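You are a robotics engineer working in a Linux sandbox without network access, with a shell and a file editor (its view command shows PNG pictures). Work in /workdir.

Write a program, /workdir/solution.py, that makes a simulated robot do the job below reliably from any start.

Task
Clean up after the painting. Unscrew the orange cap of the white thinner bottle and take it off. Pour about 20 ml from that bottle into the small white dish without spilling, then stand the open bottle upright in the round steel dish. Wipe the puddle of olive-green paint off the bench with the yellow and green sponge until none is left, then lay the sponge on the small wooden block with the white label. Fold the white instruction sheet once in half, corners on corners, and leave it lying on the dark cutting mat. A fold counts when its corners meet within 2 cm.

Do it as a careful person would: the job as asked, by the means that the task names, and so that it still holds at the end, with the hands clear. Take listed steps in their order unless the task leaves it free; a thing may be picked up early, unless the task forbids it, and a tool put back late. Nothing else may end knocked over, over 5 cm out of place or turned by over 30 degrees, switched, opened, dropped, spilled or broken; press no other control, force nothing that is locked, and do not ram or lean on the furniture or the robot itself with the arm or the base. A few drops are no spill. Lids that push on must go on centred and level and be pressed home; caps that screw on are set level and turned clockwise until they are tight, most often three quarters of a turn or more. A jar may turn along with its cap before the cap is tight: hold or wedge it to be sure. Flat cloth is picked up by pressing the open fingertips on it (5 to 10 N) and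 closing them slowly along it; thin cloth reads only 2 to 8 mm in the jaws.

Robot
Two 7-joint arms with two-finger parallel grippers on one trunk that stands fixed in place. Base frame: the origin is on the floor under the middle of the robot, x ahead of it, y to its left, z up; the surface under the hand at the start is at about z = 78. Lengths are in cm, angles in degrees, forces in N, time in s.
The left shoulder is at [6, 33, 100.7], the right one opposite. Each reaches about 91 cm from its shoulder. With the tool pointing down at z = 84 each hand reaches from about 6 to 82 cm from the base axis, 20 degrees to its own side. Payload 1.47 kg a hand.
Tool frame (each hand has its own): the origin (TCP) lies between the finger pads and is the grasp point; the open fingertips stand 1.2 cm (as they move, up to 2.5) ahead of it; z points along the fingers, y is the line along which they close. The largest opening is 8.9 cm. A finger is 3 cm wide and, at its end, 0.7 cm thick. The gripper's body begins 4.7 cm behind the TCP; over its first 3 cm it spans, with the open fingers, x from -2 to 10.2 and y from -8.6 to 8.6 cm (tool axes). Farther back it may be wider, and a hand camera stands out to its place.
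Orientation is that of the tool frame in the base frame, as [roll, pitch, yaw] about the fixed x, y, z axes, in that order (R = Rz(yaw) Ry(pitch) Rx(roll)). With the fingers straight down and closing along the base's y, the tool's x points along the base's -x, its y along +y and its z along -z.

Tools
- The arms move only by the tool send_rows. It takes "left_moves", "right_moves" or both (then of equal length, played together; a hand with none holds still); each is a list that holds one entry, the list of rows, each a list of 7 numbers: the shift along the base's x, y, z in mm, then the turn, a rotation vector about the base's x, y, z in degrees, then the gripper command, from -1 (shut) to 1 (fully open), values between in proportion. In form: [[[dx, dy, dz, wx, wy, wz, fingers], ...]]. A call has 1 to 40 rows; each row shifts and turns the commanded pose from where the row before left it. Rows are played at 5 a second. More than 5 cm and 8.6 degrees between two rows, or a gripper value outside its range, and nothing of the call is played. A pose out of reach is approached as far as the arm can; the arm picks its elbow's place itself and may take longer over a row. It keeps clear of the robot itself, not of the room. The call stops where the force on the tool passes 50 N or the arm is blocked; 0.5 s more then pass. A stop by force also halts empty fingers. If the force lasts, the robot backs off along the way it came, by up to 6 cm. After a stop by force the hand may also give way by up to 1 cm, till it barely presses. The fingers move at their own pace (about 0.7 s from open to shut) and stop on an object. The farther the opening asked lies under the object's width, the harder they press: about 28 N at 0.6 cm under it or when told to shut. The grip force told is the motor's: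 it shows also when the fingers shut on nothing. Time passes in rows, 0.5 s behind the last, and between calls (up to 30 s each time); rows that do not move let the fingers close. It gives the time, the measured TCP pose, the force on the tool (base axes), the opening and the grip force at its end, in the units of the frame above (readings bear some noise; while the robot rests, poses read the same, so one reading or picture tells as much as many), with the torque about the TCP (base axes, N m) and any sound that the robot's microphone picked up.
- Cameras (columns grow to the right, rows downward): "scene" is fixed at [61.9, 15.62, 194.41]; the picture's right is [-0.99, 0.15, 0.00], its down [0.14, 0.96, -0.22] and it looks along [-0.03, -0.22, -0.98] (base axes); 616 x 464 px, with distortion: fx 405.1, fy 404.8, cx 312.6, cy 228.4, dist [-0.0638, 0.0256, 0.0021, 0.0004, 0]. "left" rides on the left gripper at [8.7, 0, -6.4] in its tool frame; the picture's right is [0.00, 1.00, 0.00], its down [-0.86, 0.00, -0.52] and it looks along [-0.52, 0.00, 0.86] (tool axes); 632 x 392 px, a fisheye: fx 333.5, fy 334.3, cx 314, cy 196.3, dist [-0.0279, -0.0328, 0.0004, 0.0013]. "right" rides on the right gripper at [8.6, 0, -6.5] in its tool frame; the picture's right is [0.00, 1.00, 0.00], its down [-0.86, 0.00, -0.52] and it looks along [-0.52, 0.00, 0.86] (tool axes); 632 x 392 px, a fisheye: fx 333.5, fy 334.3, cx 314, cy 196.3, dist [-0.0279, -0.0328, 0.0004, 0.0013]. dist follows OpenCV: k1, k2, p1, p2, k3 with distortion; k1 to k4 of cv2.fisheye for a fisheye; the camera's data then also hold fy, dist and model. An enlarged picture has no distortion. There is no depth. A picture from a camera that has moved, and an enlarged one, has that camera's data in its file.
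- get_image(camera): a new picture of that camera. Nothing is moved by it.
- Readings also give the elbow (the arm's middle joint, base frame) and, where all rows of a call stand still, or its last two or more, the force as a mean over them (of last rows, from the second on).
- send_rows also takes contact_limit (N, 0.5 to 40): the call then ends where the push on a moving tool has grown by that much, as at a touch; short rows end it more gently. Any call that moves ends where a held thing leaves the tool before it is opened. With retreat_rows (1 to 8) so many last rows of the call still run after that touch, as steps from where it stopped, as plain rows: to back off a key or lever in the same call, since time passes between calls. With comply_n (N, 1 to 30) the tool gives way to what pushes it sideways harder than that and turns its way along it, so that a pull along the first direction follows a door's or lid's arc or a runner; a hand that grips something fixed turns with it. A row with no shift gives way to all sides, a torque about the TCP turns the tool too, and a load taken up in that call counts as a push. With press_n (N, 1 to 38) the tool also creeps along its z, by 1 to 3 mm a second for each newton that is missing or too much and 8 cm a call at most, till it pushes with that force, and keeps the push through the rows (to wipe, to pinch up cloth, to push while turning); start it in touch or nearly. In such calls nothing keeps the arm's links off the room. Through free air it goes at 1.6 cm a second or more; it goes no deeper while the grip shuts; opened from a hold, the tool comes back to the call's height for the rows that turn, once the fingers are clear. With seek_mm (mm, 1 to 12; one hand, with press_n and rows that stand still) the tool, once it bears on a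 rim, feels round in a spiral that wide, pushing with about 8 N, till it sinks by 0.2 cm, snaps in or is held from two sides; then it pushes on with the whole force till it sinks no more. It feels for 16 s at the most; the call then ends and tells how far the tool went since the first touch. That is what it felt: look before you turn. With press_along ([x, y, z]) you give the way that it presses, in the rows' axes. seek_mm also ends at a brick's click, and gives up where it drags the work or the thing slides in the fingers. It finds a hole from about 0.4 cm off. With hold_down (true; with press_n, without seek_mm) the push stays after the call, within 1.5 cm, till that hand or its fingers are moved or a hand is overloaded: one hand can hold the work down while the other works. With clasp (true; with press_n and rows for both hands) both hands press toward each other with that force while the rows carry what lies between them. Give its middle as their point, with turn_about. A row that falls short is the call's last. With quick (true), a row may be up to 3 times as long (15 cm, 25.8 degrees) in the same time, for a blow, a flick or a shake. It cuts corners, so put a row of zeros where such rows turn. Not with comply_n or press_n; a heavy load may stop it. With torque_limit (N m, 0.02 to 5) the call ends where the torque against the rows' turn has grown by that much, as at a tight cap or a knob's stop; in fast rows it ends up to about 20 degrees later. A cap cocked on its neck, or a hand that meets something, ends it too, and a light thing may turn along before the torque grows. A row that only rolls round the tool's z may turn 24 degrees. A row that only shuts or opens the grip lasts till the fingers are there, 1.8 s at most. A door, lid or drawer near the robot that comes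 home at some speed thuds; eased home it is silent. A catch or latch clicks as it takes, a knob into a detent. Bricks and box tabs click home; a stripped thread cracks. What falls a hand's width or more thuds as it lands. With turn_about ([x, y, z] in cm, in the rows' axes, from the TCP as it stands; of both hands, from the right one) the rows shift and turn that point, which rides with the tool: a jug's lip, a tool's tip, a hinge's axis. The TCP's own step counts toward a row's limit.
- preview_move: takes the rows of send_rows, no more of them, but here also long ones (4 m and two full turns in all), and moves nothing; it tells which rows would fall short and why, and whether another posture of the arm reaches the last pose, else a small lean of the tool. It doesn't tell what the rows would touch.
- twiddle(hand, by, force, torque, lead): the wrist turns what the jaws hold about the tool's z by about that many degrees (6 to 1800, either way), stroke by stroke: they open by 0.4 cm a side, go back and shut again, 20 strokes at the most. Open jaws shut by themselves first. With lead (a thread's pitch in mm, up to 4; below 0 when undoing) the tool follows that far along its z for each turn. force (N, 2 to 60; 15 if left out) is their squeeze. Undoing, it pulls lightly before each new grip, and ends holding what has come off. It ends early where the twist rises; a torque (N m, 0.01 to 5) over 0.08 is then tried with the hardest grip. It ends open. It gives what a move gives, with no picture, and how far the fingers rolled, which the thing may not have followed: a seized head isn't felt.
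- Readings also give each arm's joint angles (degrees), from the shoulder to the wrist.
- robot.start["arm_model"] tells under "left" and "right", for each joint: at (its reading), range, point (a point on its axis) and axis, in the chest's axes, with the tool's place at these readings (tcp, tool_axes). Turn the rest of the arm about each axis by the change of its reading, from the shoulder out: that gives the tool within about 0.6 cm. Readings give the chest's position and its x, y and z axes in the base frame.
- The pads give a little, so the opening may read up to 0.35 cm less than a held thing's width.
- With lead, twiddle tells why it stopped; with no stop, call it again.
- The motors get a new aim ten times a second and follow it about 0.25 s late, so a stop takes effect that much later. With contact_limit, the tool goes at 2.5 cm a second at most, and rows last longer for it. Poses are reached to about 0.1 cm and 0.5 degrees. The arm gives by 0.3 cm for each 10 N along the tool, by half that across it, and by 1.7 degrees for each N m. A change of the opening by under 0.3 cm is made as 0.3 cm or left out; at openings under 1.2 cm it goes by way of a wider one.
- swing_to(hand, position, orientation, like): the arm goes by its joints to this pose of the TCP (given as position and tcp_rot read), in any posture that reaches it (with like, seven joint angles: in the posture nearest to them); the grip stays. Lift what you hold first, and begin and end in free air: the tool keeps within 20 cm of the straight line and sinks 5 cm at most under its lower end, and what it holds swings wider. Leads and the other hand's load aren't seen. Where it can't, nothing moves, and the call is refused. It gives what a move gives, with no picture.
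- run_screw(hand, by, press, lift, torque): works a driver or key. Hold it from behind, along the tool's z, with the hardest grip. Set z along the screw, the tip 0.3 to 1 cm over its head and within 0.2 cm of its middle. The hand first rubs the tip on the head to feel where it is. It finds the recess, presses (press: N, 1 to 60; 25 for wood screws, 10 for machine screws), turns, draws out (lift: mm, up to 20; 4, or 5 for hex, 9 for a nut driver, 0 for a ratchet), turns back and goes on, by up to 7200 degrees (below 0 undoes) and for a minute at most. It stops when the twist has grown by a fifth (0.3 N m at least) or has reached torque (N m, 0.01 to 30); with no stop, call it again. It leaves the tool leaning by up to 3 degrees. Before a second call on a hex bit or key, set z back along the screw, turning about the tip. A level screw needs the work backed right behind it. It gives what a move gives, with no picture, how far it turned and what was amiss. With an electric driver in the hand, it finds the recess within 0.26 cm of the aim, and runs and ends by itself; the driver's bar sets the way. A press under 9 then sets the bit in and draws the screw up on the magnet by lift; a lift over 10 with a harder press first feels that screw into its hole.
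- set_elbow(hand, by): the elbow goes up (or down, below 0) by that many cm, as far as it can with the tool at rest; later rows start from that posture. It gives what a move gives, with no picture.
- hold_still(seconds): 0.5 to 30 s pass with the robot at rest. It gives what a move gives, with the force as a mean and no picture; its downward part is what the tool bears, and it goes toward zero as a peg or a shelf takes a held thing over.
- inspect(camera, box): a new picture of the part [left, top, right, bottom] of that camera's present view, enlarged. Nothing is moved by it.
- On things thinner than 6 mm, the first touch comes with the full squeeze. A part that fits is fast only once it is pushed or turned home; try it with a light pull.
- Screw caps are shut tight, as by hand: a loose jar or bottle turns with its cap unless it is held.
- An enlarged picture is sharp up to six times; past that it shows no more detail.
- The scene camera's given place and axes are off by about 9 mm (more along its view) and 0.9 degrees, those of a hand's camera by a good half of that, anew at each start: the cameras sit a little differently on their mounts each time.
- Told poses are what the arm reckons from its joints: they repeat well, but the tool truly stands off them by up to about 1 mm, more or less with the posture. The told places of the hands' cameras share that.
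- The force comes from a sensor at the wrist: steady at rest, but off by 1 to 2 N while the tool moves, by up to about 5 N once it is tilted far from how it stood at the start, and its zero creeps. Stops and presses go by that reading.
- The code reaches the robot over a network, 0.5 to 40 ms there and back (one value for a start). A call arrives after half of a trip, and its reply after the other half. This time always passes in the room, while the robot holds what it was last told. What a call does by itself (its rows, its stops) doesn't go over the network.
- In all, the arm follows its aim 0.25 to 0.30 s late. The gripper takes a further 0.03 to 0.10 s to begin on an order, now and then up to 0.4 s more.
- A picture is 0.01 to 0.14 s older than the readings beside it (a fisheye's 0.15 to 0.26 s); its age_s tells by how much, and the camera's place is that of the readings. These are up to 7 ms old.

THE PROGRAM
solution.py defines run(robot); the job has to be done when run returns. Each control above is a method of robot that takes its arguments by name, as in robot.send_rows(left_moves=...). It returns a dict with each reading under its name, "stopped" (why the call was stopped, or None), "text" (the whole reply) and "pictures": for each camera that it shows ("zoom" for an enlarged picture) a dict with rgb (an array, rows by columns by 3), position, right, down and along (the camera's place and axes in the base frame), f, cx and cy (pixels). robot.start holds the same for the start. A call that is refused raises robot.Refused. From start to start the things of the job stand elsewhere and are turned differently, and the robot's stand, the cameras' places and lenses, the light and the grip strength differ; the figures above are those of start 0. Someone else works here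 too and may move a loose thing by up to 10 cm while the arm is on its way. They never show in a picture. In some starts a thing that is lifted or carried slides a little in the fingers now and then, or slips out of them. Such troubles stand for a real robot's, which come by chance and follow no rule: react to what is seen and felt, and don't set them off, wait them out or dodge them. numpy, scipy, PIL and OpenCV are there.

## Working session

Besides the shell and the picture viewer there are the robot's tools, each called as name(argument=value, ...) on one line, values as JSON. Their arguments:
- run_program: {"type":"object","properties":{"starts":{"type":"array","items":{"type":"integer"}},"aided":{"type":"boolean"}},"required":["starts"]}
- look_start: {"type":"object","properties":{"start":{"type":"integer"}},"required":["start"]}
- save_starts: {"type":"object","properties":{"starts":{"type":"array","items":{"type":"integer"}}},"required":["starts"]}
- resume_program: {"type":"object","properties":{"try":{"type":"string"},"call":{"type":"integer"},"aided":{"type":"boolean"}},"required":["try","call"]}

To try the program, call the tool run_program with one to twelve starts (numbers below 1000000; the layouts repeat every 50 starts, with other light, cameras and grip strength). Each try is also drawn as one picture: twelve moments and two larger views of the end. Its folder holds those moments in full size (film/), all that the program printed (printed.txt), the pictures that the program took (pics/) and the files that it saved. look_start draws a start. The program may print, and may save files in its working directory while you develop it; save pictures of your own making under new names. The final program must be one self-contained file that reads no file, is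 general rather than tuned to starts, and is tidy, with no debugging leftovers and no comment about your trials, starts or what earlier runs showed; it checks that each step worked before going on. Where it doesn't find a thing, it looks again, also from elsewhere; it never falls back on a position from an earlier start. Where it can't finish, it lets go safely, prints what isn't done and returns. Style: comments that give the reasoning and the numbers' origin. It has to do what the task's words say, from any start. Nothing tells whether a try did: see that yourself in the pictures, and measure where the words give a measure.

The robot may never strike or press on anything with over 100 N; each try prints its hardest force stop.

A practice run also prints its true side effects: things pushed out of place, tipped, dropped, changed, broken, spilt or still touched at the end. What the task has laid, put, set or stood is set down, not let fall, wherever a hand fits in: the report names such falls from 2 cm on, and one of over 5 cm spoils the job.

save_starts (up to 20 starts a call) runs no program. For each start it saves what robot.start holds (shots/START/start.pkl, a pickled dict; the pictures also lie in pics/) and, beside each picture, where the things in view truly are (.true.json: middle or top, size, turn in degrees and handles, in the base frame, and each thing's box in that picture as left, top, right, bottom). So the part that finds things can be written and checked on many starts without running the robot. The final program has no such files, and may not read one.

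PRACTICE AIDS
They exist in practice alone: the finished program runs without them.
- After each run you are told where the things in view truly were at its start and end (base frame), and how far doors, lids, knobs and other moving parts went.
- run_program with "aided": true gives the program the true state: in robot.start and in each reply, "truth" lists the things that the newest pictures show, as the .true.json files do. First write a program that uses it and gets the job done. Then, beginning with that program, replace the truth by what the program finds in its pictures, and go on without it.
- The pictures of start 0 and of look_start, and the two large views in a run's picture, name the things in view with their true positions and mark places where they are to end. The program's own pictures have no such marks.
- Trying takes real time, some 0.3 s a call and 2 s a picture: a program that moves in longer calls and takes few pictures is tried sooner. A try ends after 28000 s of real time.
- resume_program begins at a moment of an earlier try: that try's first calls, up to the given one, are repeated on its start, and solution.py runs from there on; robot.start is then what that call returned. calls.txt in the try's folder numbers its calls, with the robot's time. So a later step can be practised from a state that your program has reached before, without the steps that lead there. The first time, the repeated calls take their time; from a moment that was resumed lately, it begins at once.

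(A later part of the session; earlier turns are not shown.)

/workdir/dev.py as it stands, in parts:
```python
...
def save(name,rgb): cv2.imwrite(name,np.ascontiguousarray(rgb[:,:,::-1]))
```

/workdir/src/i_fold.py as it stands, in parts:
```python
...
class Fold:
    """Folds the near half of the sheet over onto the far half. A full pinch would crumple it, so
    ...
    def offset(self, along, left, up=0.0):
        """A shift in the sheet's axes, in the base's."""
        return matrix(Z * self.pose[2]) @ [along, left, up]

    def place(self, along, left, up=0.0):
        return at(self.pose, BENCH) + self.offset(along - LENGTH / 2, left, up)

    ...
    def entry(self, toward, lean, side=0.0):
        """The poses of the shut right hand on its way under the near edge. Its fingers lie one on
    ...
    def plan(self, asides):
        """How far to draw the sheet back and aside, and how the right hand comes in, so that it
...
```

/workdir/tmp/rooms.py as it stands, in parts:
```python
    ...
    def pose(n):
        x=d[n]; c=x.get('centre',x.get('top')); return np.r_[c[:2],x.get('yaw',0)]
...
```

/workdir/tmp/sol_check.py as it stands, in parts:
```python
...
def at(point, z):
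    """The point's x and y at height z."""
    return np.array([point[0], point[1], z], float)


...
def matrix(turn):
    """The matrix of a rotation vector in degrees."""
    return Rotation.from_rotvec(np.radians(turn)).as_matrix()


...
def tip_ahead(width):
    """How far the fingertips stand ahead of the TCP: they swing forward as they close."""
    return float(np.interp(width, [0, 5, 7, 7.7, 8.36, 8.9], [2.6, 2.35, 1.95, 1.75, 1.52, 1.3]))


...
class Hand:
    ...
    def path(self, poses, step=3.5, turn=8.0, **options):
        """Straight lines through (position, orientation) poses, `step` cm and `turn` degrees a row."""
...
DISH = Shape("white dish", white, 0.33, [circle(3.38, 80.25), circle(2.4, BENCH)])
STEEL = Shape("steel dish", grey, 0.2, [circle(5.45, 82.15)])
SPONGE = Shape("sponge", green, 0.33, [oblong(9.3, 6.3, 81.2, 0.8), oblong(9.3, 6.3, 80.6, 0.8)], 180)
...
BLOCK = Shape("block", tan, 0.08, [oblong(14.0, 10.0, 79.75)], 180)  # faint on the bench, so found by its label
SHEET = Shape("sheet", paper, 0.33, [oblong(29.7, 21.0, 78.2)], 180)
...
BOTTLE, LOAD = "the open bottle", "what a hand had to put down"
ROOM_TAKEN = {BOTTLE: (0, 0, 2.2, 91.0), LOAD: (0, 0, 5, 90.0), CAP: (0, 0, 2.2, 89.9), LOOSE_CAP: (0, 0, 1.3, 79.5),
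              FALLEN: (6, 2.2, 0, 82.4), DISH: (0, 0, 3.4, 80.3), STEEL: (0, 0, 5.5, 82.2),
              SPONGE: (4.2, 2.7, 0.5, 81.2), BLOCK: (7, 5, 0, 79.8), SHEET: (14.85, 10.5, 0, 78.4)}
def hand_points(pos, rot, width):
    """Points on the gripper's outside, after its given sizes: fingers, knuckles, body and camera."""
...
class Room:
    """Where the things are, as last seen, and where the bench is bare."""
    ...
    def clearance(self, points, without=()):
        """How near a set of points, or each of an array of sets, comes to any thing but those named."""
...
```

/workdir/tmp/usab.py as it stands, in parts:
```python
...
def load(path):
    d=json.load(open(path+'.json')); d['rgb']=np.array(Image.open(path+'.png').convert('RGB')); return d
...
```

View /workdir/tmp/m.png

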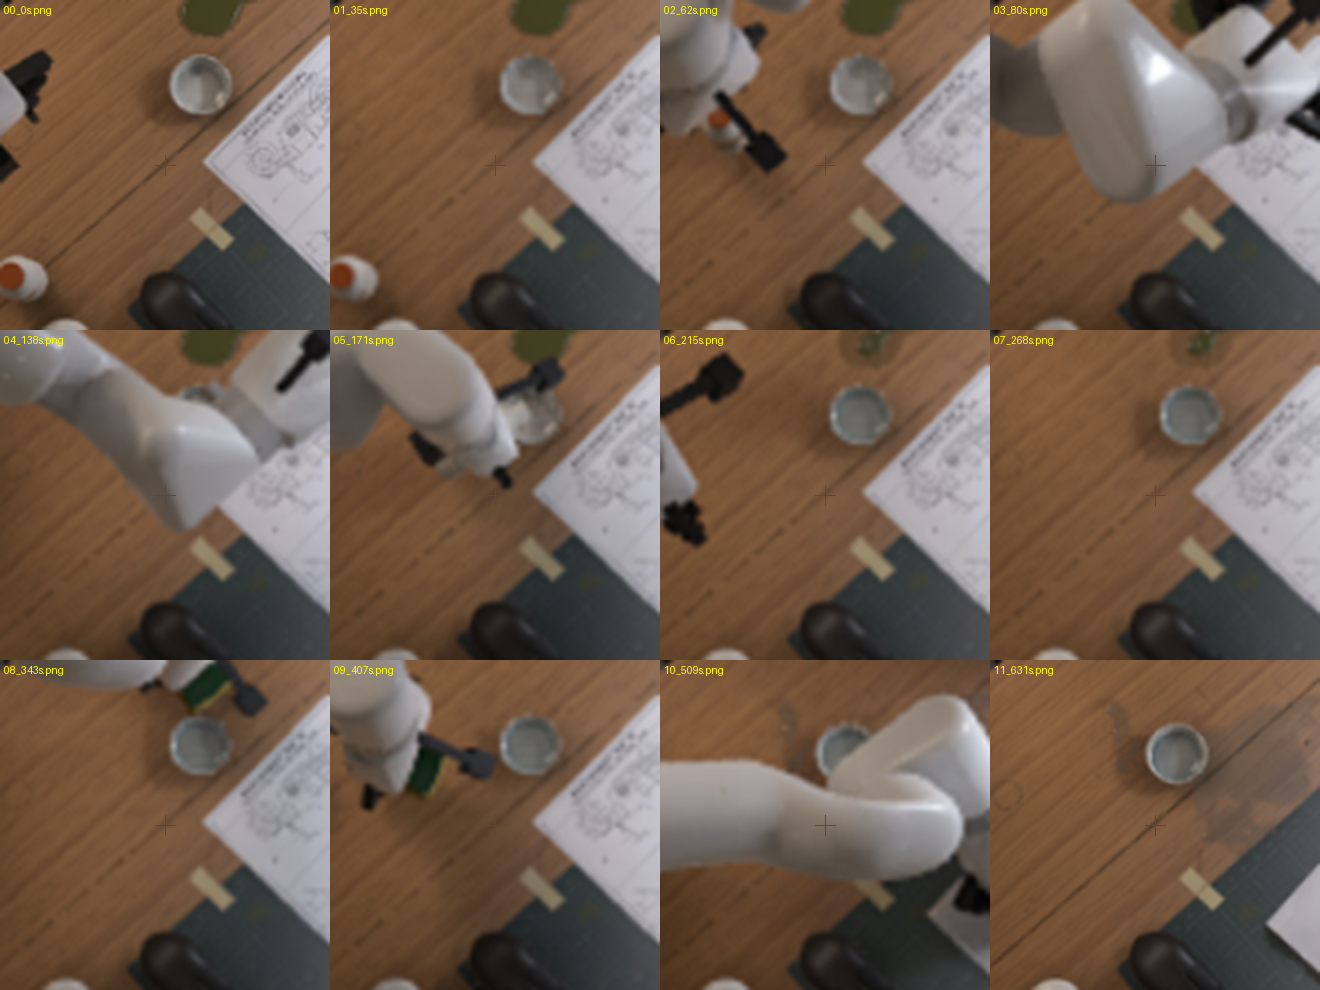

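View /workdir/tmp/m2.png

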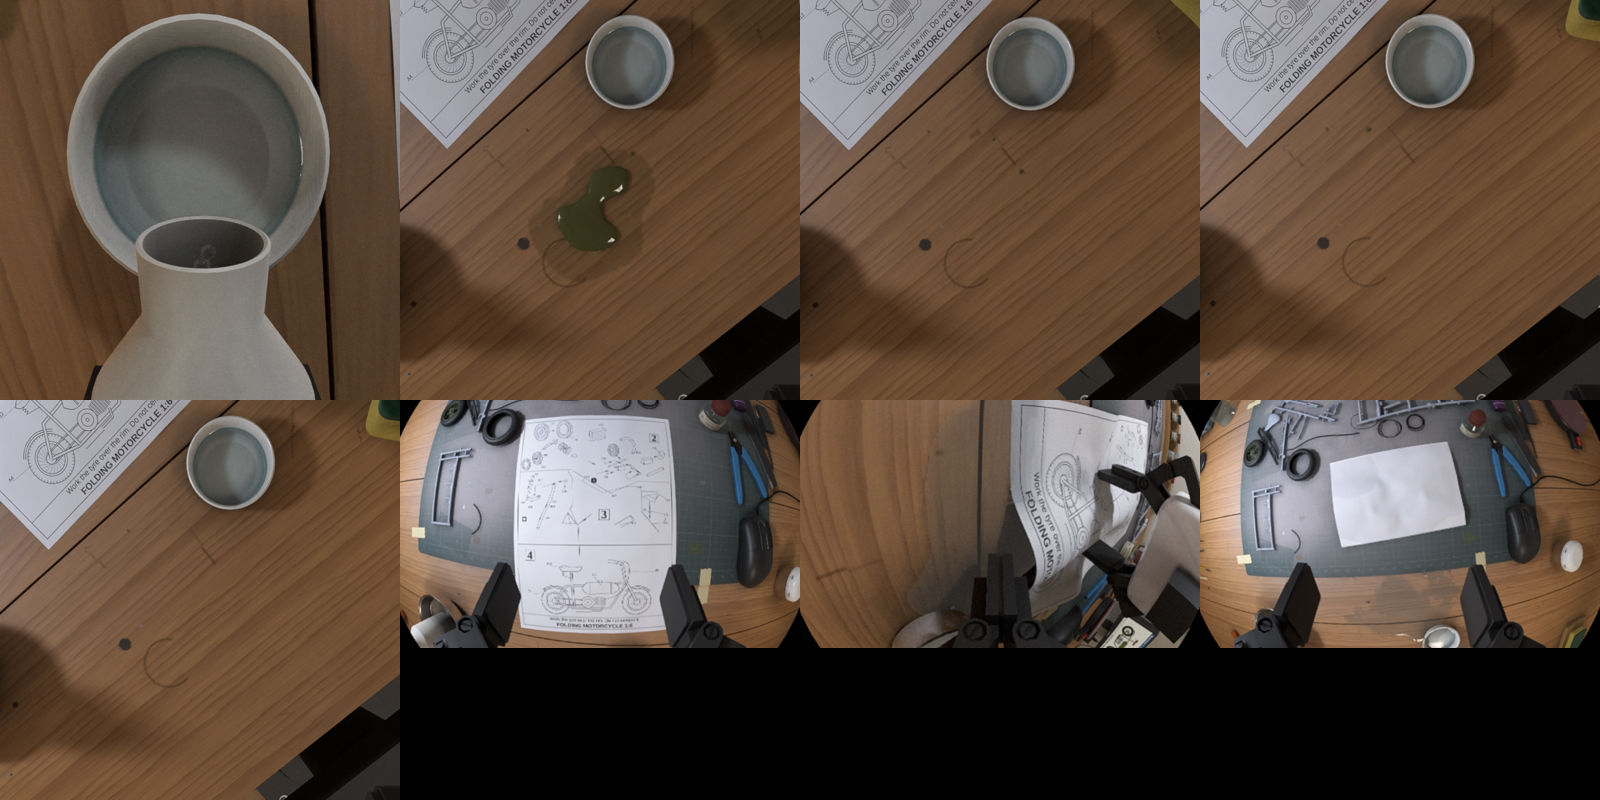

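```bash
cd /workdir; python - <<'EOF'
from PIL import Image
d='/workdir/runs/066_start41/pics/'
W=Image.new('RGB',(1500,1400))
im=Image.open(d+'365_left.png').convert('RGB').crop((200,250,450,392)).resize((750,426),Image.LANCZOS); W.paste(im,(0,0))
im=Image.open(d+'346_left.png').convert('RGB').crop((200,250,450,392)).resize((750,426),Image.LANCZOS); W.paste(im,(750,0))
for i,n in enumerate(['265_right','271_left','279_right','285_left']):
    W.paste(Image.open(d+n+'.png').convert('RGB').resize((750,465)),(750*(i%2),440+470*(i//2)))
W.save('/workdir/tmp/m2.png')
EOF
sed -n 228,262p runs/066_start41/calls.txt | tr '\n' ';'; cat runs/066_start41/pics/265_right.json
```

```text
228 472.5 s send_rows;229 472.9 s get_image;230 476.3 s send_rows;231 477.6 s send_rows;232 480.1 s send_rows;233 481.5 s send_rows;234 481.9 s get_image;235 484.8 s send_rows;236 487.2 s set_elbow;237 488.9 s send_rows;238 490.6 s send_rows;239 491.3 s send_rows;240 494.9 s send_rows;241 496.0 s send_rows;242 496.4 s get_image;243 497.7 s send_rows;244 498.5 s send_rows;245 501.2 s send_rows;246 502.6 s send_rows;247 504.9 s send_rows;248 505.3 s get_image;249 508.8 s send_rows;250 509.7 s send_rows;251 510.1 s get_image;252 511.4 s send_rows;253 511.9 s get_image;254 513.1 s send_rows;255 513.6 s get_image;256 514.8 s send_rows;257 515.2 s get_image;258 516.4 s send_rows;259 516.9 s get_image;260 518.1 s send_rows;261 518.5 s get_image;262 519.8 s send_rows;{"position": [43.61, 7.38, 86.06], "right": [0.7869, 0.058, 0.6144], "down": [-0.2569, -0.8744, 0.4116], "along": [0.561, -0.4817, -0.6732], "f": 333.5, "cx": 314.0, "cy": 196.3, "fy": 334.3, "dist": [-0.0279, -0.0328, 0.0004, 0.0013], "model": "fisheye", "age_s": 0.243}
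```

View /workdir/tmp/m2.png

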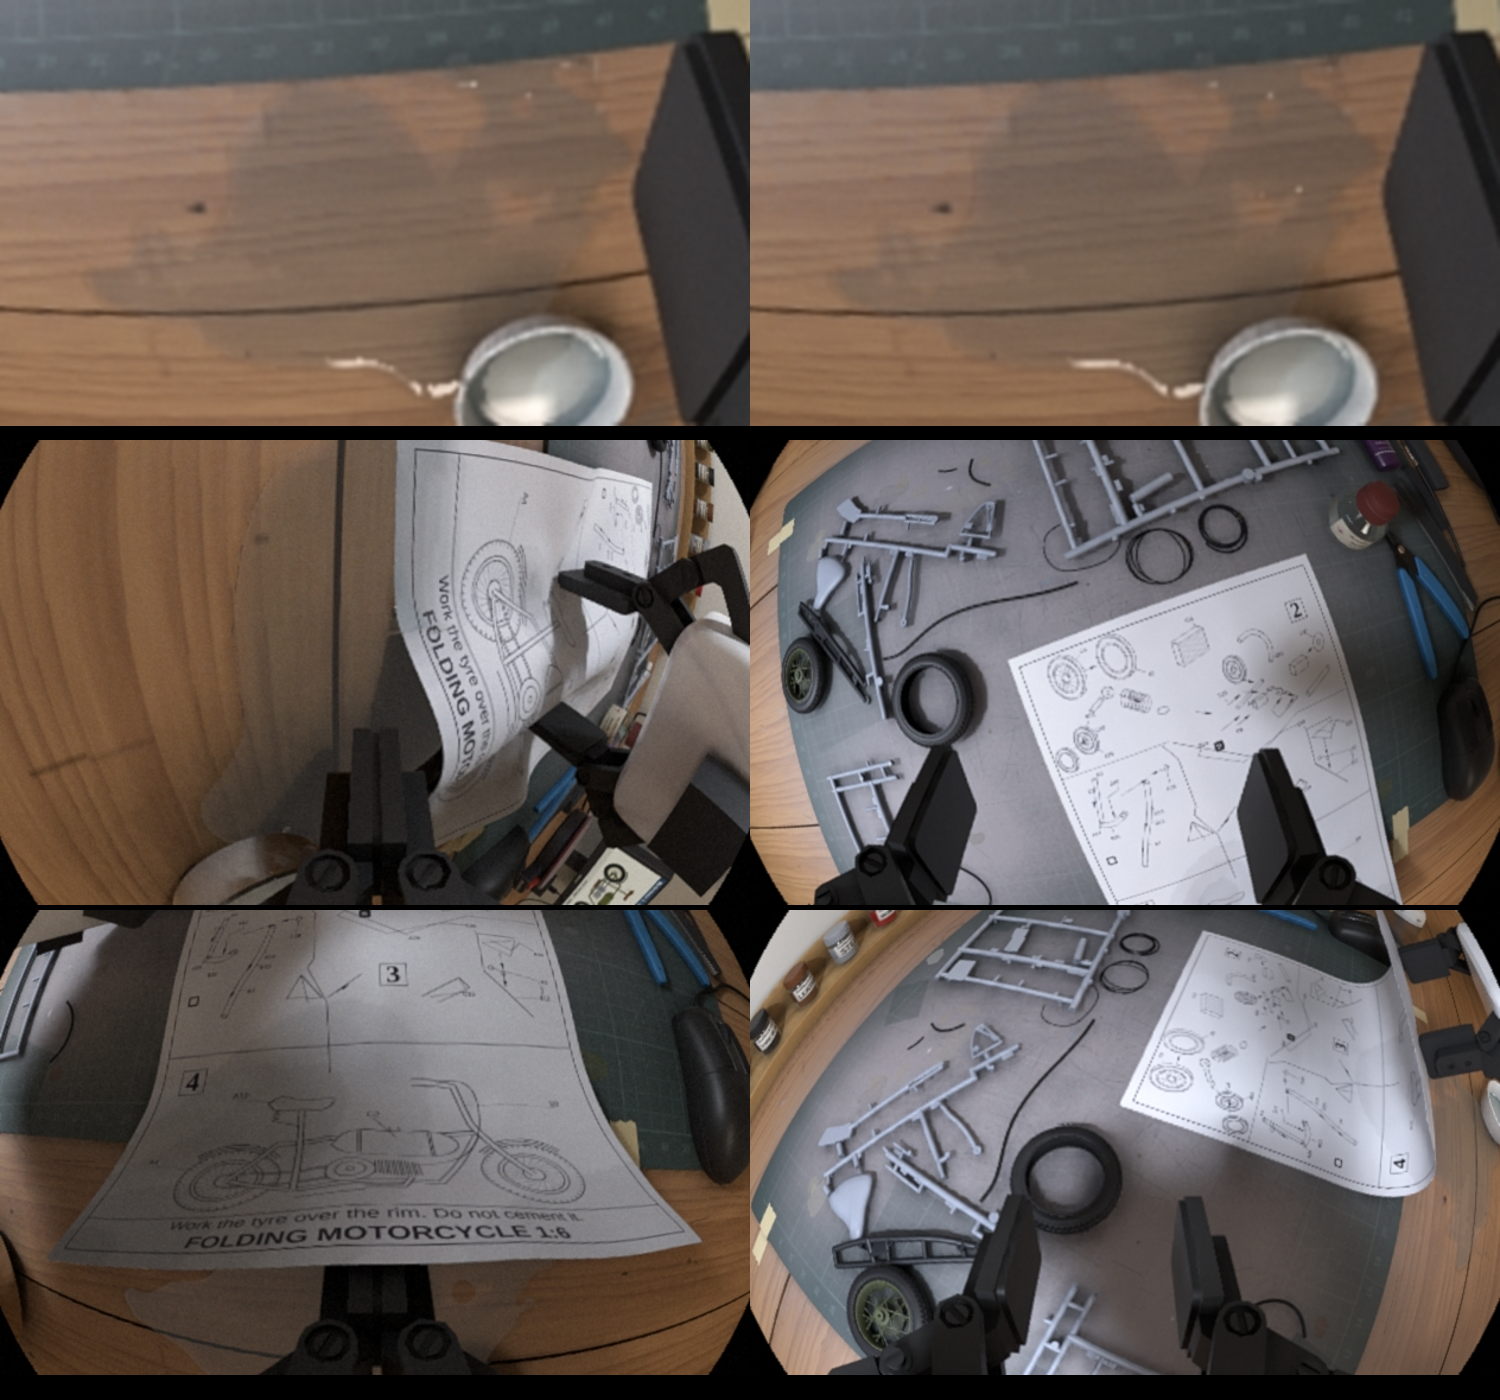

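```bash
cd /workdir; ls shots | tr '\n' ' '; ls shots/0 shots/0/pics; python - <<'EOF'
import json,glob
f=glob.glob('/workdir/shots/0/**/*scene*.true.json',recursive=True)[0]
d=json.load(open(f)); print(type(d)); print(json.dumps(d)[:1500])
EOF
grep -h -E "^  (fold plan|plan|entry)" runs/065_start14029/log.txt; grep -n "DEV" src/i_fold.py
```

```text
0 1 10 11 12 13 14 15 16 17 18 19 2 20 21 22 23 24 25 26 27 28 29 3 30 31 32 33 34 35 36 37 38 39 4 5 6 7 8 9 shots/0:
pics
start.pkl

shots/0/pics:
000_left.json
000_left.png
000_left.true.json
000_right.json
000_right.png
000_right.true.json
000_scene.json
000_scene.png
000_scene.true.json
<class 'dict'>
{"time_s": 0.0, "things": [{"name": "thinner bottle", "centre": [45.4, -39.7, 83.8], "size": [4.4, 4.4, 11.6], "yaw": -150.0, "tilt": 0, "foot_top_z": [78.0, 89.6], "box": [324, 119, 341, 143]}, {"name": "white mixing dish", "centre": [49.8, -29.3, 79.1], "size": [6.8, 6.6, 2.3], "yaw": -117.0, "tilt": 0, "foot_top_z": [78.0, 80.3], "box": [312, 156, 334, 177]}, {"name": "dish", "top": [33.6, 24.0, 79.4], "size": [6.8, 6.8], "yaw": -164.0}, {"name": "sponge", "centre": [44.8, 37.0, 79.6], "corners": [[49.2, 33.9, 80.9], [49.3, 39.9, 79.7], [40.4, 40.1, 78.3], [40.3, 34.1, 79.7]], "top_z": 81.2, "box": [358, 376, 398, 407]}, {"name": "wooden display base", "centre": [34.2, -17.6, 78.9], "size": [10.0, 14.0, 1.8], "yaw": -127.0, "tilt": 0, "foot_top_z": [78.0, 79.7], "box": [351, 172, 407, 223]}, {"name": "instruction sheet", "centre": [70.7, 2.5, 78.3], "corners": [[86.1, -6.8, 78.3], [84.6, 13.9, 78.4], [55.2, 11.8, 78.0], [56.7, -8.9, 78.0]], "top_z": 78.4, "own_corners": [[55.2, 11.8, 78.0], [56.7, -8.9, 78.0], [86.1, -6.8, 78.3], [84.6, 13.9, 78.4]], "lies_open": 1.0, "box": [212, 235, 325, 328]}, {"name": "cutting mat",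 "top": [80.3, 3.8, 78.3], "size": [58.0, 43.0], "yaw": -90.0}, {"name": "thinner cap", "centre": [45.4, -39.7, 89.2], "size": [2.6, 2.6, 1.4], "yaw": -150.0, "tilt": 0, "foot_top_z": [88.5, 89.9], "box": [329, 114, 338, 125]}, {"name": "timer dial", "centre": [62.5, -33.5, 82.8], "moves": "turns", "axis": [0.0, 0.0, -1.0], "pivot": [62.5, -33.5, 81.9], "no
  plan 0 [array([37.49,  6.54]), array([38.74,  2.29]), array([37.74, 10.29])]
  plan 30 [array([38.99,  2.54])]
  plan 0 2.5 0 46
29:    print('  end', fronts.max().round(2), along[row].round(2), turns[best].round(2))  #DEV
43:    print('  printed', np.median(np.median(band, 0) - band.min(0)))  #DEV
58:    print('  sides', sides.max().round(2), across[left].round(2), across[right].round(2))  #DEV
86:    def note(self, tag, *hands):  #DEV
87:        truth = [t for t in self.left.state.get('truth', []) if t['name'] == 'instruction sheet']  #DEV
88:        if 'truth' not in self.left.state: return  #DEV
89:        views = {hand.side: hand.look() for hand in hands}  #DEV
90:        truth = [t for t in self.left.state.get('truth', []) if t['name'] == 'instruction sheet']  #DEV
91:        corners = np.array(truth[0]['own_corners']) if truth else None  #DEV
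92:        self.job.log.append((tag, {side: (v.picture, getattr(self, side).mount, v.tone) for side, v in views.items()}, corners,  #DEV
93:                             self.pose.copy(), {h.side: (h.pos, h.rot, h.width, h.reading('elbow')) for h in (self.left, self.right)}))  #DEV
94:        if truth:  #DEV
95:            local = (corners - self.place(0, 0)) @ matrix(Z * self.pose[2])  #DEV
96:            print(' ', tag, local.round(1).tolist(), np.linalg.norm(corners[:2] - corners[:1:-1], axis=1))  #DEV
172:        print('  mouth', heights[::4], sides[best], room[best])  #DEV
184:        self.note('arch', right)  #DEV
202:        print('  press', left.reading('force'), left.reading('elbow'))  #DEV
222:        print('  covered', covered)  #DEV
223:        self.note('dived', right)  #DEV
233:        self.note('top', right)  #DEV
249:        self.note('down', right)  #DEV
255:            self.note('laid', right)  #DEV
270:        self.note('final', right)  #DEV
281:        print('  dab', along, side, right.reading('force'))  #DEV
307:        self.note('end', left)  #DEV
329:        print('  mismatch', gap)  #DEV
347:            print('  plan', back, aside, toward, lean)  #DEV
354:                print('  RETRY', sys.exc_info()[1])  #DEV
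```

```bash
cd /workdir; sed -n 205,230p runs/066_start41/calls.txt | tr '\n' ';'; ls *.py tmp/*.py | tr '\n' ' '; cat devmain.py dev.py | head -120
```

```text
205 427.7 s inspect;206 431.4 s send_rows;207 433.3 s send_rows;208 436.8 s send_rows;209 437.2 s get_image;210 439.1 s send_rows;211 442.7 s send_rows;212 443.8 s send_rows;213 444.9 s send_rows;214 446.3 s send_rows;215 446.7 s get_image;216 448.2 s send_rows;217 448.9 s send_rows;218 449.7 s send_rows;219 454.4 s send_rows;220 455.5 s send_rows;221 455.9 s get_image;222 458.4 s send_rows;223 459.8 s send_rows;224 461.6 s send_rows;225 462.7 s send_rows;226 464.8 s send_rows;227 469.2 s send_rows;228 472.5 s send_rows;229 472.9 s get_image;230 476.3 s send_rows;build.py data.py dev.py devmain.py exp_drop.py exp_fold14.py exp_smooth.py exp_wipe.py expa.py expb.py inject.py lib.py montage.py solution.py tmp/c1.py tmp/c2.py tmp/c3.py tmp/c4.py tmp/c5.py tmp/cmpmask.py tmp/d1.py tmp/dev_solution.py tmp/e1.py tmp/e2.py tmp/e3.py tmp/e4.py tmp/ed.py tmp/hold.py tmp/i_fold_old.py tmp/i_fold_v2.py tmp/k1.py tmp/k2.py tmp/k3.py tmp/kin.py tmp/l1.py tmp/l2.py tmp/lv.py tmp/ly.py tmp/ly2.py tmp/mont.py tmp/mouth.py tmp/mouthdata.py tmp/moved.py tmp/p2.py tmp/p3.py tmp/p4.py tmp/plans.py tmp/pr.py tmp/prof.py tmp/rooms.py tmp/showfold.py tmp/showpaint.py tmp/showpaint2.py tmp/sol_check.py tmp/solution_046.py tmp/solution_057.py tmp/solution_066.py tmp/t1.py tmp/tfall.py tmp/tmouth.py tmp/tmouth2.py tmp/tpour.py tmp/tr2.py tmp/trace.py tmp/usab.py truth.py import sys,os,re,pickle,traceback,contextlib
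sys.path.insert(0,'/workdir')
from dev import *
from i_fold import *
def run(robot,plan):
    start=int(re.search(r'start(\d+)',os.getcwd()).group(1)); t0=time.time(); j=Job(robot); last=''
    with open('log.txt','w',buffering=1) as f, contextlib.redirect_stdout(f):
        try:
            for name in ['survey']+plan.get(start,plan.get(None)).split():
                if name=='fold': Fold(j).run()
                elif name=='fold2':
                    import i_fold; i_fold.ARC=((6,0,3.8),(8.5,0,5.7),(11.3,0,7.3),(14,0,8)); Fold(j).run()
                elif name=='expb':
                    import expb; x=expb.F(j); x.start=start; x.run()
                else: getattr(j,name)()
                last=f"{name} sim {j.left.state['time_s']} real {round(time.time()-t0)}"; print(last)
        except Exception as e:
            traceback.print_exc(file=f); last+=' FAILED '+repr(e)
    pickle.dump(j.log,open('log.pkl','wb')); pickle.dump(j.left.state['trace'],open('trace.pkl','wb')); print(last)
def whole(robot):
    import j_run, inject
    inject.install(int(re.search(r'start(\d+)',os.getcwd()).group(1)))
    t0=time.time()
    with open('log.txt','w',buffering=1) as f, contextlib.redirect_stdout(f):
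        try: j_run.run(robot)
        except Exception as e: traceback.print_exc(file=f); print('CRASH',repr(e))
    j=j_run.run.job; pickle.dump(j.log,open('log.pkl','wb')); pickle.dump(j.left.state['trace'],open('trace.pkl','wb'))
    print(open('log.txt').read().splitlines()[-1],'real',round(time.time()-t0))
import sys,time
sys.path.insert(0,'/workdir/src')
from c_hand import *
np.set_printoptions(precision=2,suppress=True,linewidth=170)
def hands(robot):
    st=dict(robot.start); L,R=Hand(robot,st,'left'),Hand(robot,st,'right')
    for h in (L,R): h.opening=0 if h.reading('gripper_force')>10 else h.width
    return st,L,R
def tr(st,name):
    for t in st.get('truth',[]):
        if t['name']==name: return t
def show(h,tag=''):
    print(tag,h.side,'t',h.state['time_s'],'p',h.pos,'F',h.reading('force'),'w',h.width,'q',h.reading('joint angles').round())
def ortho(view,c,half,z=78,res=0.05):
    g=np.arange(-half,half,res); P=np.stack(np.broadcast_arrays(c[0]+g[:,None],c[1]+g[None,:],z),-1)
    return view.colours(P)
def save(name,rgb): cv2.imwrite(name,np.ascontiguousarray(rgb[:,:,::-1]))
```

```bash
cd /workdir; cat tmp/plans.py; cat > tmp/layouts.py <<'EOF'
import sys,json,glob; sys.path.insert(0,'/workdir')
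from dev import *
from i_fold import *
NEW={40:((31.2,-5.7),(35.7,38.4),(34.0,-24.1,-27),(65.7,2.5)),41:((45.3,-3.6),(47.5,26.0),(29.7,-45.1,-91),(65.7,2.5)),42:((38.7,-4.2),(38.8,43.1),(37,-17,0),(70.7,7.5)),
43:((28.7,-7.4),(35.1,36.4),(41.1,-29.1,-141),(65.7,2.5)),44:((40.2,-9.8),(27.5,37.2),(29.8,-27,59),(60.7,2.5)),45:((40,-5.7),(40.7,21.6),(24.1,-10.9,179),(60.7,2.5)),
46:((41.1,-26.8),(41.8,37.7),(28.9,-23.1,173),(65.7,2.5)),47:((37.2,-17.5),(42.8,19.2),(37.9,-44.6,60),(65.7,2.5)),48:((25.9,-15.7),(31,41.3),(39.5,-32.3,-176),(60.7,7.5)),49:((34.4,-10.8),(47.5,25.6),(28.7,-45.7,-171),(65.7,-2.5))}
def layout(k):
    if k in NEW: d,s,b,sh=NEW[k]
    else:
        T={}
        for f in glob.glob(f'/workdir/shots/{k}/pics/*.true.json'):
            for t in json.load(open(f))['things']: T[t['name']]=t
        d=T['white mixing dish']['centre'][:2]; s=(T['dish']['top'] if 'dish' in T else T['steel parts dish']['centre'])[:2]
        b=(*T['wooden display base']['centre'][:2],T['wooden display base']['yaw']); sh=T['instruction sheet']['centre'][:2]
    r=Room(); r.poses={DISH:at(d,0),STEEL:at(s,0),BOTTLE:at(s,0),BLOCK:at(b,b[2]+90),SPONGE:at(b,b[2]+90),SHEET:at(sh,4.1)}
    r.taken[SPONGE]=(*ROOM_TAKEN[SPONGE][:3],83.0)
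    return r
class Fake:
    def __init__(s,room):
        s.room=room; s.left=type('H',(),{'shoulder':np.array([6,33,100.7])})(); s.right=type('H',(),{'shoulder':np.array([6,-33,100.7])})()
def fold(k):
    f=Fold(Fake(layout(k))); f.pose=f.room.poses[SHEET].copy(); return f
if __name__=='__main__':
  for k in range(50):
    try: f=fold(k)
    except KeyError as e: print(k,'missing',e); continue
    back,aside,toward,lean=f.plan([2.5,4])
    poses=[(pos-f.offset(back,aside),rot) for pos,rot in f.entry(toward,lean)]
    each=[round(float(f.room.clearance(hand_points(*p,0),[SHEET])),1) for p in poses]
    loc=lambda s:((at(f.room.poses[s],78)-f.place(0,0))@matrix(Z*f.pose[2]))[:2].round(1)
    print(k,(back,aside,toward,lean),min(each),each[:4],'dish',loc(DISH),'block',loc(BLOCK),'steel',loc(STEEL))
EOF
python tmp/layouts.py
```

```text
import sys,io,contextlib; sys.path.insert(0,'/workdir'); sys.path.insert(0,'/workdir/tmp')
from data import *
from i_fold import *
from rooms import room_of
class Hd: shoulder=np.array([6,-33,100.7])
class J: left=right=Hd
out=[]
for s in range(40):
    room=room_of(s)[0]; J.room=room; room.taken[BLOCK]=(7,5,0,79.8)
    room.poses.pop(CAP,None); room.poses[BOTTLE]=room.poses[STEEL]; room.poses[SPONGE]=room.poses[BLOCK]; room.taken[SPONGE]=(4.2,2.7,0.5,83)
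    f=Fold(J); p=room.poses[SHEET]; f.pose=np.r_[p[:2],wrap(p[2],180)]
    with contextlib.redirect_stdout(io.StringIO()): c=f.plan([2.5,4])
    pts=np.vstack([hand_points(a,b,0) for a,b in f.entry(*c[2:])]); r=room.clearance(pts-f.offset(*c[:2]),[SHEET])
    if c!=(0,2.5,0,46) or r<1.3: print(s,p[:2],c,round(r,1))
0 (1, 2.5, 0, 46) 9.8 [9.8, 11.2, 11.9, 12.6] dish [ -8.3 -30.2] block [-23.  -17.4] steel [-20.6  24.1]
1 (0, 2.5, 0, 46) 9.5 [9.5, 10.8, 11.5, 12.2] dish [-19.6 -17. ] block [-19.9 -30. ] steel [-2.5 43.6]
2 (1, 2.5, 0, 46) 7.6 [7.6, 9.7, 10.7, 11.6] dish [-24.2   2.8] block [-24. -33.] steel [-0.3 34.3]
3 (0, 2.5, 0, 46) 18.7 [18.7, 19.5, 20.0, 20.5] dish [-20.5 -26.8] block [-18.4 -43.2] steel [-7.3 47.7]
4 (0, 2.5, -20, 46) 1.3 [1.3, 1.3, 1.9, 2.5] dish [ -8.  -27.2] block [-10.7 -10.6] steel [-6.3 24.3]
5 (0, 2.5, 0, 42) 1.5 [1.5, 2.4, 3.6, 5.0] dish [-15.4  -6.5] block [-21.3 -42.3] steel [-17.4  24.9]
6 (0, 2.5, 0, 46) 8.3 [9.5, 8.8, 8.7, 8.9] dish [ -5.  -17.5] block [-24.7 -39.4] steel [-1.  35.9]
7 (0, 2.5, 0, 46) 2.3 [2.3, 4.1, 5.1, 6.2] dish [-17.2  -9. ] block [-18.8 -24.4] steel [-3.7 26.8]
8 (0, 2.5, -20, 46) 1.3 [1.3, 1.3, 2.0, 2.7] dish [-24.8  -6.9] block [-10.9  -8.7] steel [-4.4 40.4]
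9 (0, 2.5, 0, 46) 6.1 [6.1, 6.5, 7.0, 7.4] dish [ -4.7 -15.7] block [-25. -41.] steel [-11.8  18.7]
10 (-1, 2.5, 0, 46) 1.9 [1.9, 3.9, 4.9, 6.1] dish [-16.2  -4.3] block [-19.9 -24.9] steel [-10.1  42.5]
11 (1, 2.5, 0, 46) 7.9 [7.9, 8.2, 8.6, 9.3] dish [ -5.2 -22.6] block [-24.2 -38.7] steel [-11.4  20.8]
12 (1, 2.5, 0, 46) 2.8 [2.8, 4.6, 5.7, 6.8] dish [-22.3   6.9] block [-21.  -12.9] steel [-0.2 34.8]
13 (0, 2.5, 0, 46) 15.9 [15.9, 16.6, 17.0, 17.5] dish [ -9.3 -30.7] block [-20.8 -28.9] steel [-8.4 41.7]
14 (0, 2.5, 0, 46) 4.6 [4.6, 6.6, 7.6, 8.6] dish [-20.   -8.2] block [-23.8 -26.8] steel [-8.8 43.1]
15 (0, 2.5, 0, 46) 4.6 [4.6, 6.5, 7.5, 8.5] dish [-19.5 -10. ] block [-17.6 -24. ] steel [-12.9  41.1]
16 (0, 2.5, 0, 46) 8.6 [8.6, 10.6, 11.7, 12.5] dish [-24.2  -4.4] block [-18.7 -46. ] steel [-2.6 28.5]
17 (0, 2.5, 0, 46) 2.2 [2.5, 2.2, 2.6, 3.8] dish [-10.7 -11.8] block [-15.4 -44.3] steel [-2.2 45.3]
18 (0, 2.5, 0, 46) 8.5 [8.5, 9.5, 10.2, 11.0] dish [-24.2  -1.1] block [-10.5 -38.6] steel [-16.1  20.1]
19 (0, 2.5, 0, 46) 11.5 [11.5, 12.6, 13.2, 13.8] dish [-19.2 -19.5] block [-10.6 -37.7] steel [-17.1  39. ]
20 (0, 2.5, 0, 46) 9.0 [9.0, 11.0, 12.1, 12.9] dish [-24.6  -0.5] block [-16.1 -41.1] steel [-16.6  39.8]
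21 (0, 2.5, 0, 46) 9.8 [9.8, 10.9, 11.5, 12.1] dish [-18.1 -18.2] block [-21.2 -36. ] steel [-10.7  44.4]
22 (0, 2.5, 0, 46) 14.9 [14.9, 15.9, 16.5, 17.0] dish [-20.2 -22.9] block [-14.1 -38.9] steel [-1.1 42.1]
23 (-1, 2.5, -40, 46) 1.4 [1.4, 2.4, 2.6, 3.7] dish [-9.2 -4.9] block [-24.1 -30.7] steel [-1.2 20.7]
24 (0, 2.5, 0, 46) 12.8 [13.9, 13.6, 13.5, 13.7] dish [ -7.1 -23. ] block [-22.8 -34.8] steel [-20.6  38.3]
25 (0, 2.5, 0, 46) 7.7 [7.7, 9.7, 10.7, 11.5] dish [-22.5   5.8] block [-23.8 -27.7] steel [-11.8  35.7]
26 (0, 2.5, 0, 46) 1.3 [1.3, 2.7, 3.9, 5.2] dish [ -7.2 -20.9] block [-18.1  -7.4] steel [-16.2  40.1]
27 (0, 2.5, -10, 46) 1.3 [1.4, 1.3, 1.9, 3.5] dish [ -4.4 -27.3] block [-14.3 -12.4] steel [-6.3 39.3]
28 (0, 2.5, -10, 46) 1.3 [1.3, 1.6, 1.6, 2.4] dish [-7.3 -7.9] block [-21.5 -37.8] steel [-10.3  35.8]
29 (0, 2.5, 0, 46) 4.0 [4.0, 6.0, 7.1, 8.1] dish [-19.4  -8.3] block [-13.8 -35.8] steel [-0.8 37.1]
30 (0, 2.5, -30, 46) 2.3 [2.3, 2.7, 2.8, 3.8] dish [-10.   -6.8] block [-24.1 -27.4] steel [-10.7  36.8]
31 (0, 2.5, 0, 46) 2.1 [2.1, 3.8, 4.9, 6.0] dish [-16.8  -9.3] block [-20.  -38.4] steel [-4.  47.3]
32 (1, 2.5, 0, 46) 7.5 [7.5, 8.7, 9.3, 10.1] dish [ -4.9 -30.8] block [-21.7 -18. ] steel [-10.7  40.1]
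33 (1, 2.5, -20, 46) 1.7 [1.9, 1.7, 1.8, 3.1] dish [-10.4  -7.3] block [-24.8 -42.7] steel [-11.2  39.3]
34 (0, 2.5, 0, 46) 2.3 [2.7, 2.5, 2.3, 3.3] dish [ -6.7 -10.9] block [-22.1  -6.9] steel [-0.1 30.8]
35 (0, 2.5, 0, 46) 4.1 [4.1, 6.2, 7.2, 8.2] dish [-19.8  -6.2] block [-25.3 -32.5] steel [-9.6 43.3]
36 (0, 2.5, 0, 46) 5.2 [5.2, 5.7, 6.2, 7.0] dish [-26.6 -30. ] block [-11.1 -24. ] steel [-10.3  18.1]
37 (0, 2.5, 0, 46) 6.7 [6.7, 8.8, 9.8, 10.7] dish [-22.3  -4.1] block [-18.6 -28.3] steel [-20.2  36.8]
38 (-1, 2.5, -40, 46) 1.3 [1.3, 1.9, 2.2, 3.4] dish [-9.6 -4.4] block [-20.7 -33.8] steel [ 0.6 41.5]
39 (-1, 2.5, 0, 46) 1.6 [1.6, 3.4, 4.5, 5.6] dish [-15.7  -8.2] block [-21.5 -37.1] steel [ 0.2 38.3]
40 (0, 2.5, 0, 46) 4.5 [4.5, 6.5, 7.6, 8.6] dish [-20.1  -5.7] block [-18.7 -24.3] steel [-12.5  38. ]
41 (0, 2.5, 0, 38) 0.5 [0.7, 0.5, 1.1, 2.6] dish [-5.9 -4.6] block [-24.5 -44.9] steel [-1.6 24.7]
42 (1, 2.5, 0, 46) 2.2 [2.2, 4.0, 5.0, 6.1] dish [-17.9  -9.4] block [-20.5 -22. ] steel [-14.4  37.8]
43 (0, 2.5, 0, 46) 7.1 [7.1, 9.2, 10.2, 11.1] dish [-22.8  -7.2] block [-11.9 -29.8] steel [-13.2  36. ]
44 (0, 2.5, 0, 46) 2.3 [3.5, 2.6, 2.3, 3.3] dish [ -6.5 -10.8] block [-18.1 -27.2] steel [-15.8  37. ]
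45 (-1, 2.5, -30, 46) 1.1 [1.1, 1.9, 2.5, 3.3] dish [-6.4 -6.7] block [-22.6 -10.7] steel [-3.7 20.5]
46 (0, 2.5, 0, 46) 11.9 [11.9, 12.9, 13.6, 14.2] dish [-11.8 -27.5] block [-23.7 -22.9] steel [-6.5 36.8]
47 (0, 2.5, 0, 46) 5.1 [5.2, 5.1, 5.3, 5.8] dish [-15.  -17.9] block [-16.2 -45. ] steel [-6.8 18.3]
48 (0, 2.5, 0, 46) 13.6 [13.6, 14.9, 15.5, 16.1] dish [-21.5 -20.7] block [ -9.1 -38.2] steel [-12.4  35.8]
49 (0, 2.5, 0, 46) 1.4 [1.4, 3.4, 4.5, 5.7] dish [-17.  -6.] block [-25.1 -40.4] steel [-1.3 29.3]
```

```bash
cd /workdir; cat > tmp/dense.py <<'EOF'
import sys; sys.path.insert(0,'/workdir/tmp')
from layouts import *
def dense(pos,rot,width):
    side,tip=width/2,tip_ahead(width)
    finger=np.array([(side, tip), (side + 0.8, tip), (side + 1.5, -2.0), (3.9 + 0.38 * width, -3.5), (6.3 + 0.26 * width, -5.0),(6,-7)])
    line=np.vstack([np.linspace(a,b,8) for a,b in zip(finger,finger[1:])])
    half=[(x,y,z) for x in (-1.5,0,1.5) for y,z in line]
    half += [(x, y, -7.0) for x in (-3.8,-1.9, 0,1.9, 3.8) for y in (0,1.5, 3.0,4.5, 6.0)]
    half += [(x, 2.0, z) for x in (7.0, 10.2) for z in (-4.7, -8.0)]
    return np.vstack([half, np.multiply(half, [1, -1, 1])])
if __name__=='__main__':
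  for k in range(50):
    f=fold(k)
    back,aside,toward,lean=f.plan([2.5,4])
    poses=[(pos-f.offset(back,aside),rot) for pos,rot in f.entry(toward,lean)]
    L=dense(0,0,0)
    sp=min(float(f.room.clearance(hand_points(*p,0),[SHEET])) for p in poses)
    if sp>3: continue
    c=[f.room.clearance((p+L@r.T)[:,None],[SHEET]) for p,r in poses]
    i=int(np.argmin([x.min() for x in c]))
    d=min(float(f.room.clearance(p+L@r.T,[SHEET,BLOCK,SPONGE,STEEL,BOTTLE])) for p,r in poses)
    print(k,(back,aside,toward,lean),round(sp,1),[round(float(x.min()),1) for x in c[:4]],'dish',round(d,1),'tool pt',L[np.argmin(c[i])].round(1))
EOF
python tmp/dense.py; python - <<'EOF'
from PIL import Image
d='/workdir/runs/066_start41/'
W=Image.new('RGB',(1500,700))
W.paste(Image.open(d+'pics/265_right.png').convert('RGB').crop((420,60,632,392)).resize((447,700),Image.LANCZOS),(0,0))
W.paste(Image.open(d+'film/11_631s.png').convert('RGB').crop((0,160,160,300)).resize((800,700),Image.LANCZOS),(460,0))
W.save('/workdir/tmp/m.png')
EOF
```

```text
4 (0, 2.5, -20, 46) 1.3 [0.6, 1.3, 1.9, 2.5] dish 16.6 tool pt [-1.5 -5.3 -4.4]
5 (0, 2.5, 0, 42) 1.5 [1.3, 2.4, 3.6, 5.0] dish 1.3 tool pt [-1.5 -6.2 -5.9]
7 (0, 2.5, 0, 46) 2.3 [2.3, 4.1, 5.1, 6.2] dish 2.3 tool pt [-3.8 -6.  -7. ]
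8 (0, 2.5, -20, 46) 1.3 [1.3, 1.3, 2.0, 2.7] dish 8.7 tool pt [-3.8 -6.  -7. ]
10 (-1, 2.5, 0, 46) 1.9 [1.6, 3.6, 4.8, 5.9] dish 1.6 tool pt [-1.9 -6.  -7. ]
12 (1, 2.5, 0, 46) 2.8 [2.8, 4.6, 5.7, 6.8] dish 7.1 tool pt [-3.8 -6.  -7. ]
17 (0, 2.5, 0, 46) 2.2 [2.5, 2.2, 2.6, 3.8] dish 2.2 tool pt [-3.8 -6.  -7. ]
23 (-1, 2.5, -40, 46) 1.4 [1.3, 2.4, 2.6, 3.7] dish 1.3 tool pt [-1.5 -2.5 -2.6]
26 (0, 2.5, 0, 46) 1.3 [0.9, 2.6, 3.8, 5.1] dish 11.0 tool pt [ 1.5 -6.1 -6.1]
27 (0, 2.5, -10, 46) 1.3 [1.4, 1.3, 1.9, 3.5] dish 16.4 tool pt [-3.8 -6.  -7. ]
28 (0, 2.5, -10, 46) 1.3 [1.3, 1.6, 1.6, 2.4] dish 1.3 tool pt [-1.5 -2.2 -2.4]
30 (0, 2.5, -30, 46) 2.3 [2.2, 2.7, 2.8, 3.8] dish 2.2 tool pt [-1.5 -2.2 -2.4]
31 (0, 2.5, 0, 46) 2.1 [2.1, 3.8, 4.9, 6.0] dish 2.1 tool pt [-3.8 -6.  -7. ]
33 (1, 2.5, -20, 46) 1.7 [1.8, 1.7, 1.8, 3.1] dish 1.7 tool pt [-3.8 -6.  -7. ]
34 (0, 2.5, 0, 46) 2.3 [2.7, 2.5, 2.3, 3.3] dish 2.3 tool pt [-3.8 -6.  -7. ]
38 (-1, 2.5, -40, 46) 1.3 [1.2, 1.9, 2.2, 3.4] dish 1.2 tool pt [-1.5 -2.9 -2.9]
39 (-1, 2.5, 0, 46) 1.6 [1.6, 3.4, 4.5, 5.6] dish 1.6 tool pt [-3.8 -6.  -7. ]
41 (0, 2.5, 0, 38) 0.5 [-1.2, 0.4, 1.1, 2.6] dish -1.2 tool pt [-1.5 -1.2 -0. ]
42 (1, 2.5, 0, 46) 2.2 [2.2, 4.0, 5.0, 6.1] dish 2.2 tool pt [-3.8 -6.  -7. ]
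44 (0, 2.5, 0, 46) 2.3 [3.4, 2.6, 2.3, 3.3] dish 2.3 tool pt [-3.8 -6.  -7. ]
45 (-1, 2.5, -30, 46) 1.1 [0.8, 1.8, 2.4, 3.3] dish 0.8 tool pt [-1.5 -1.2 -0. ]
49 (0, 2.5, 0, 46) 1.4 [1.4, 3.4, 4.5, 5.7] dish 1.4 tool pt [-3.8 -6.  -7. ]
```

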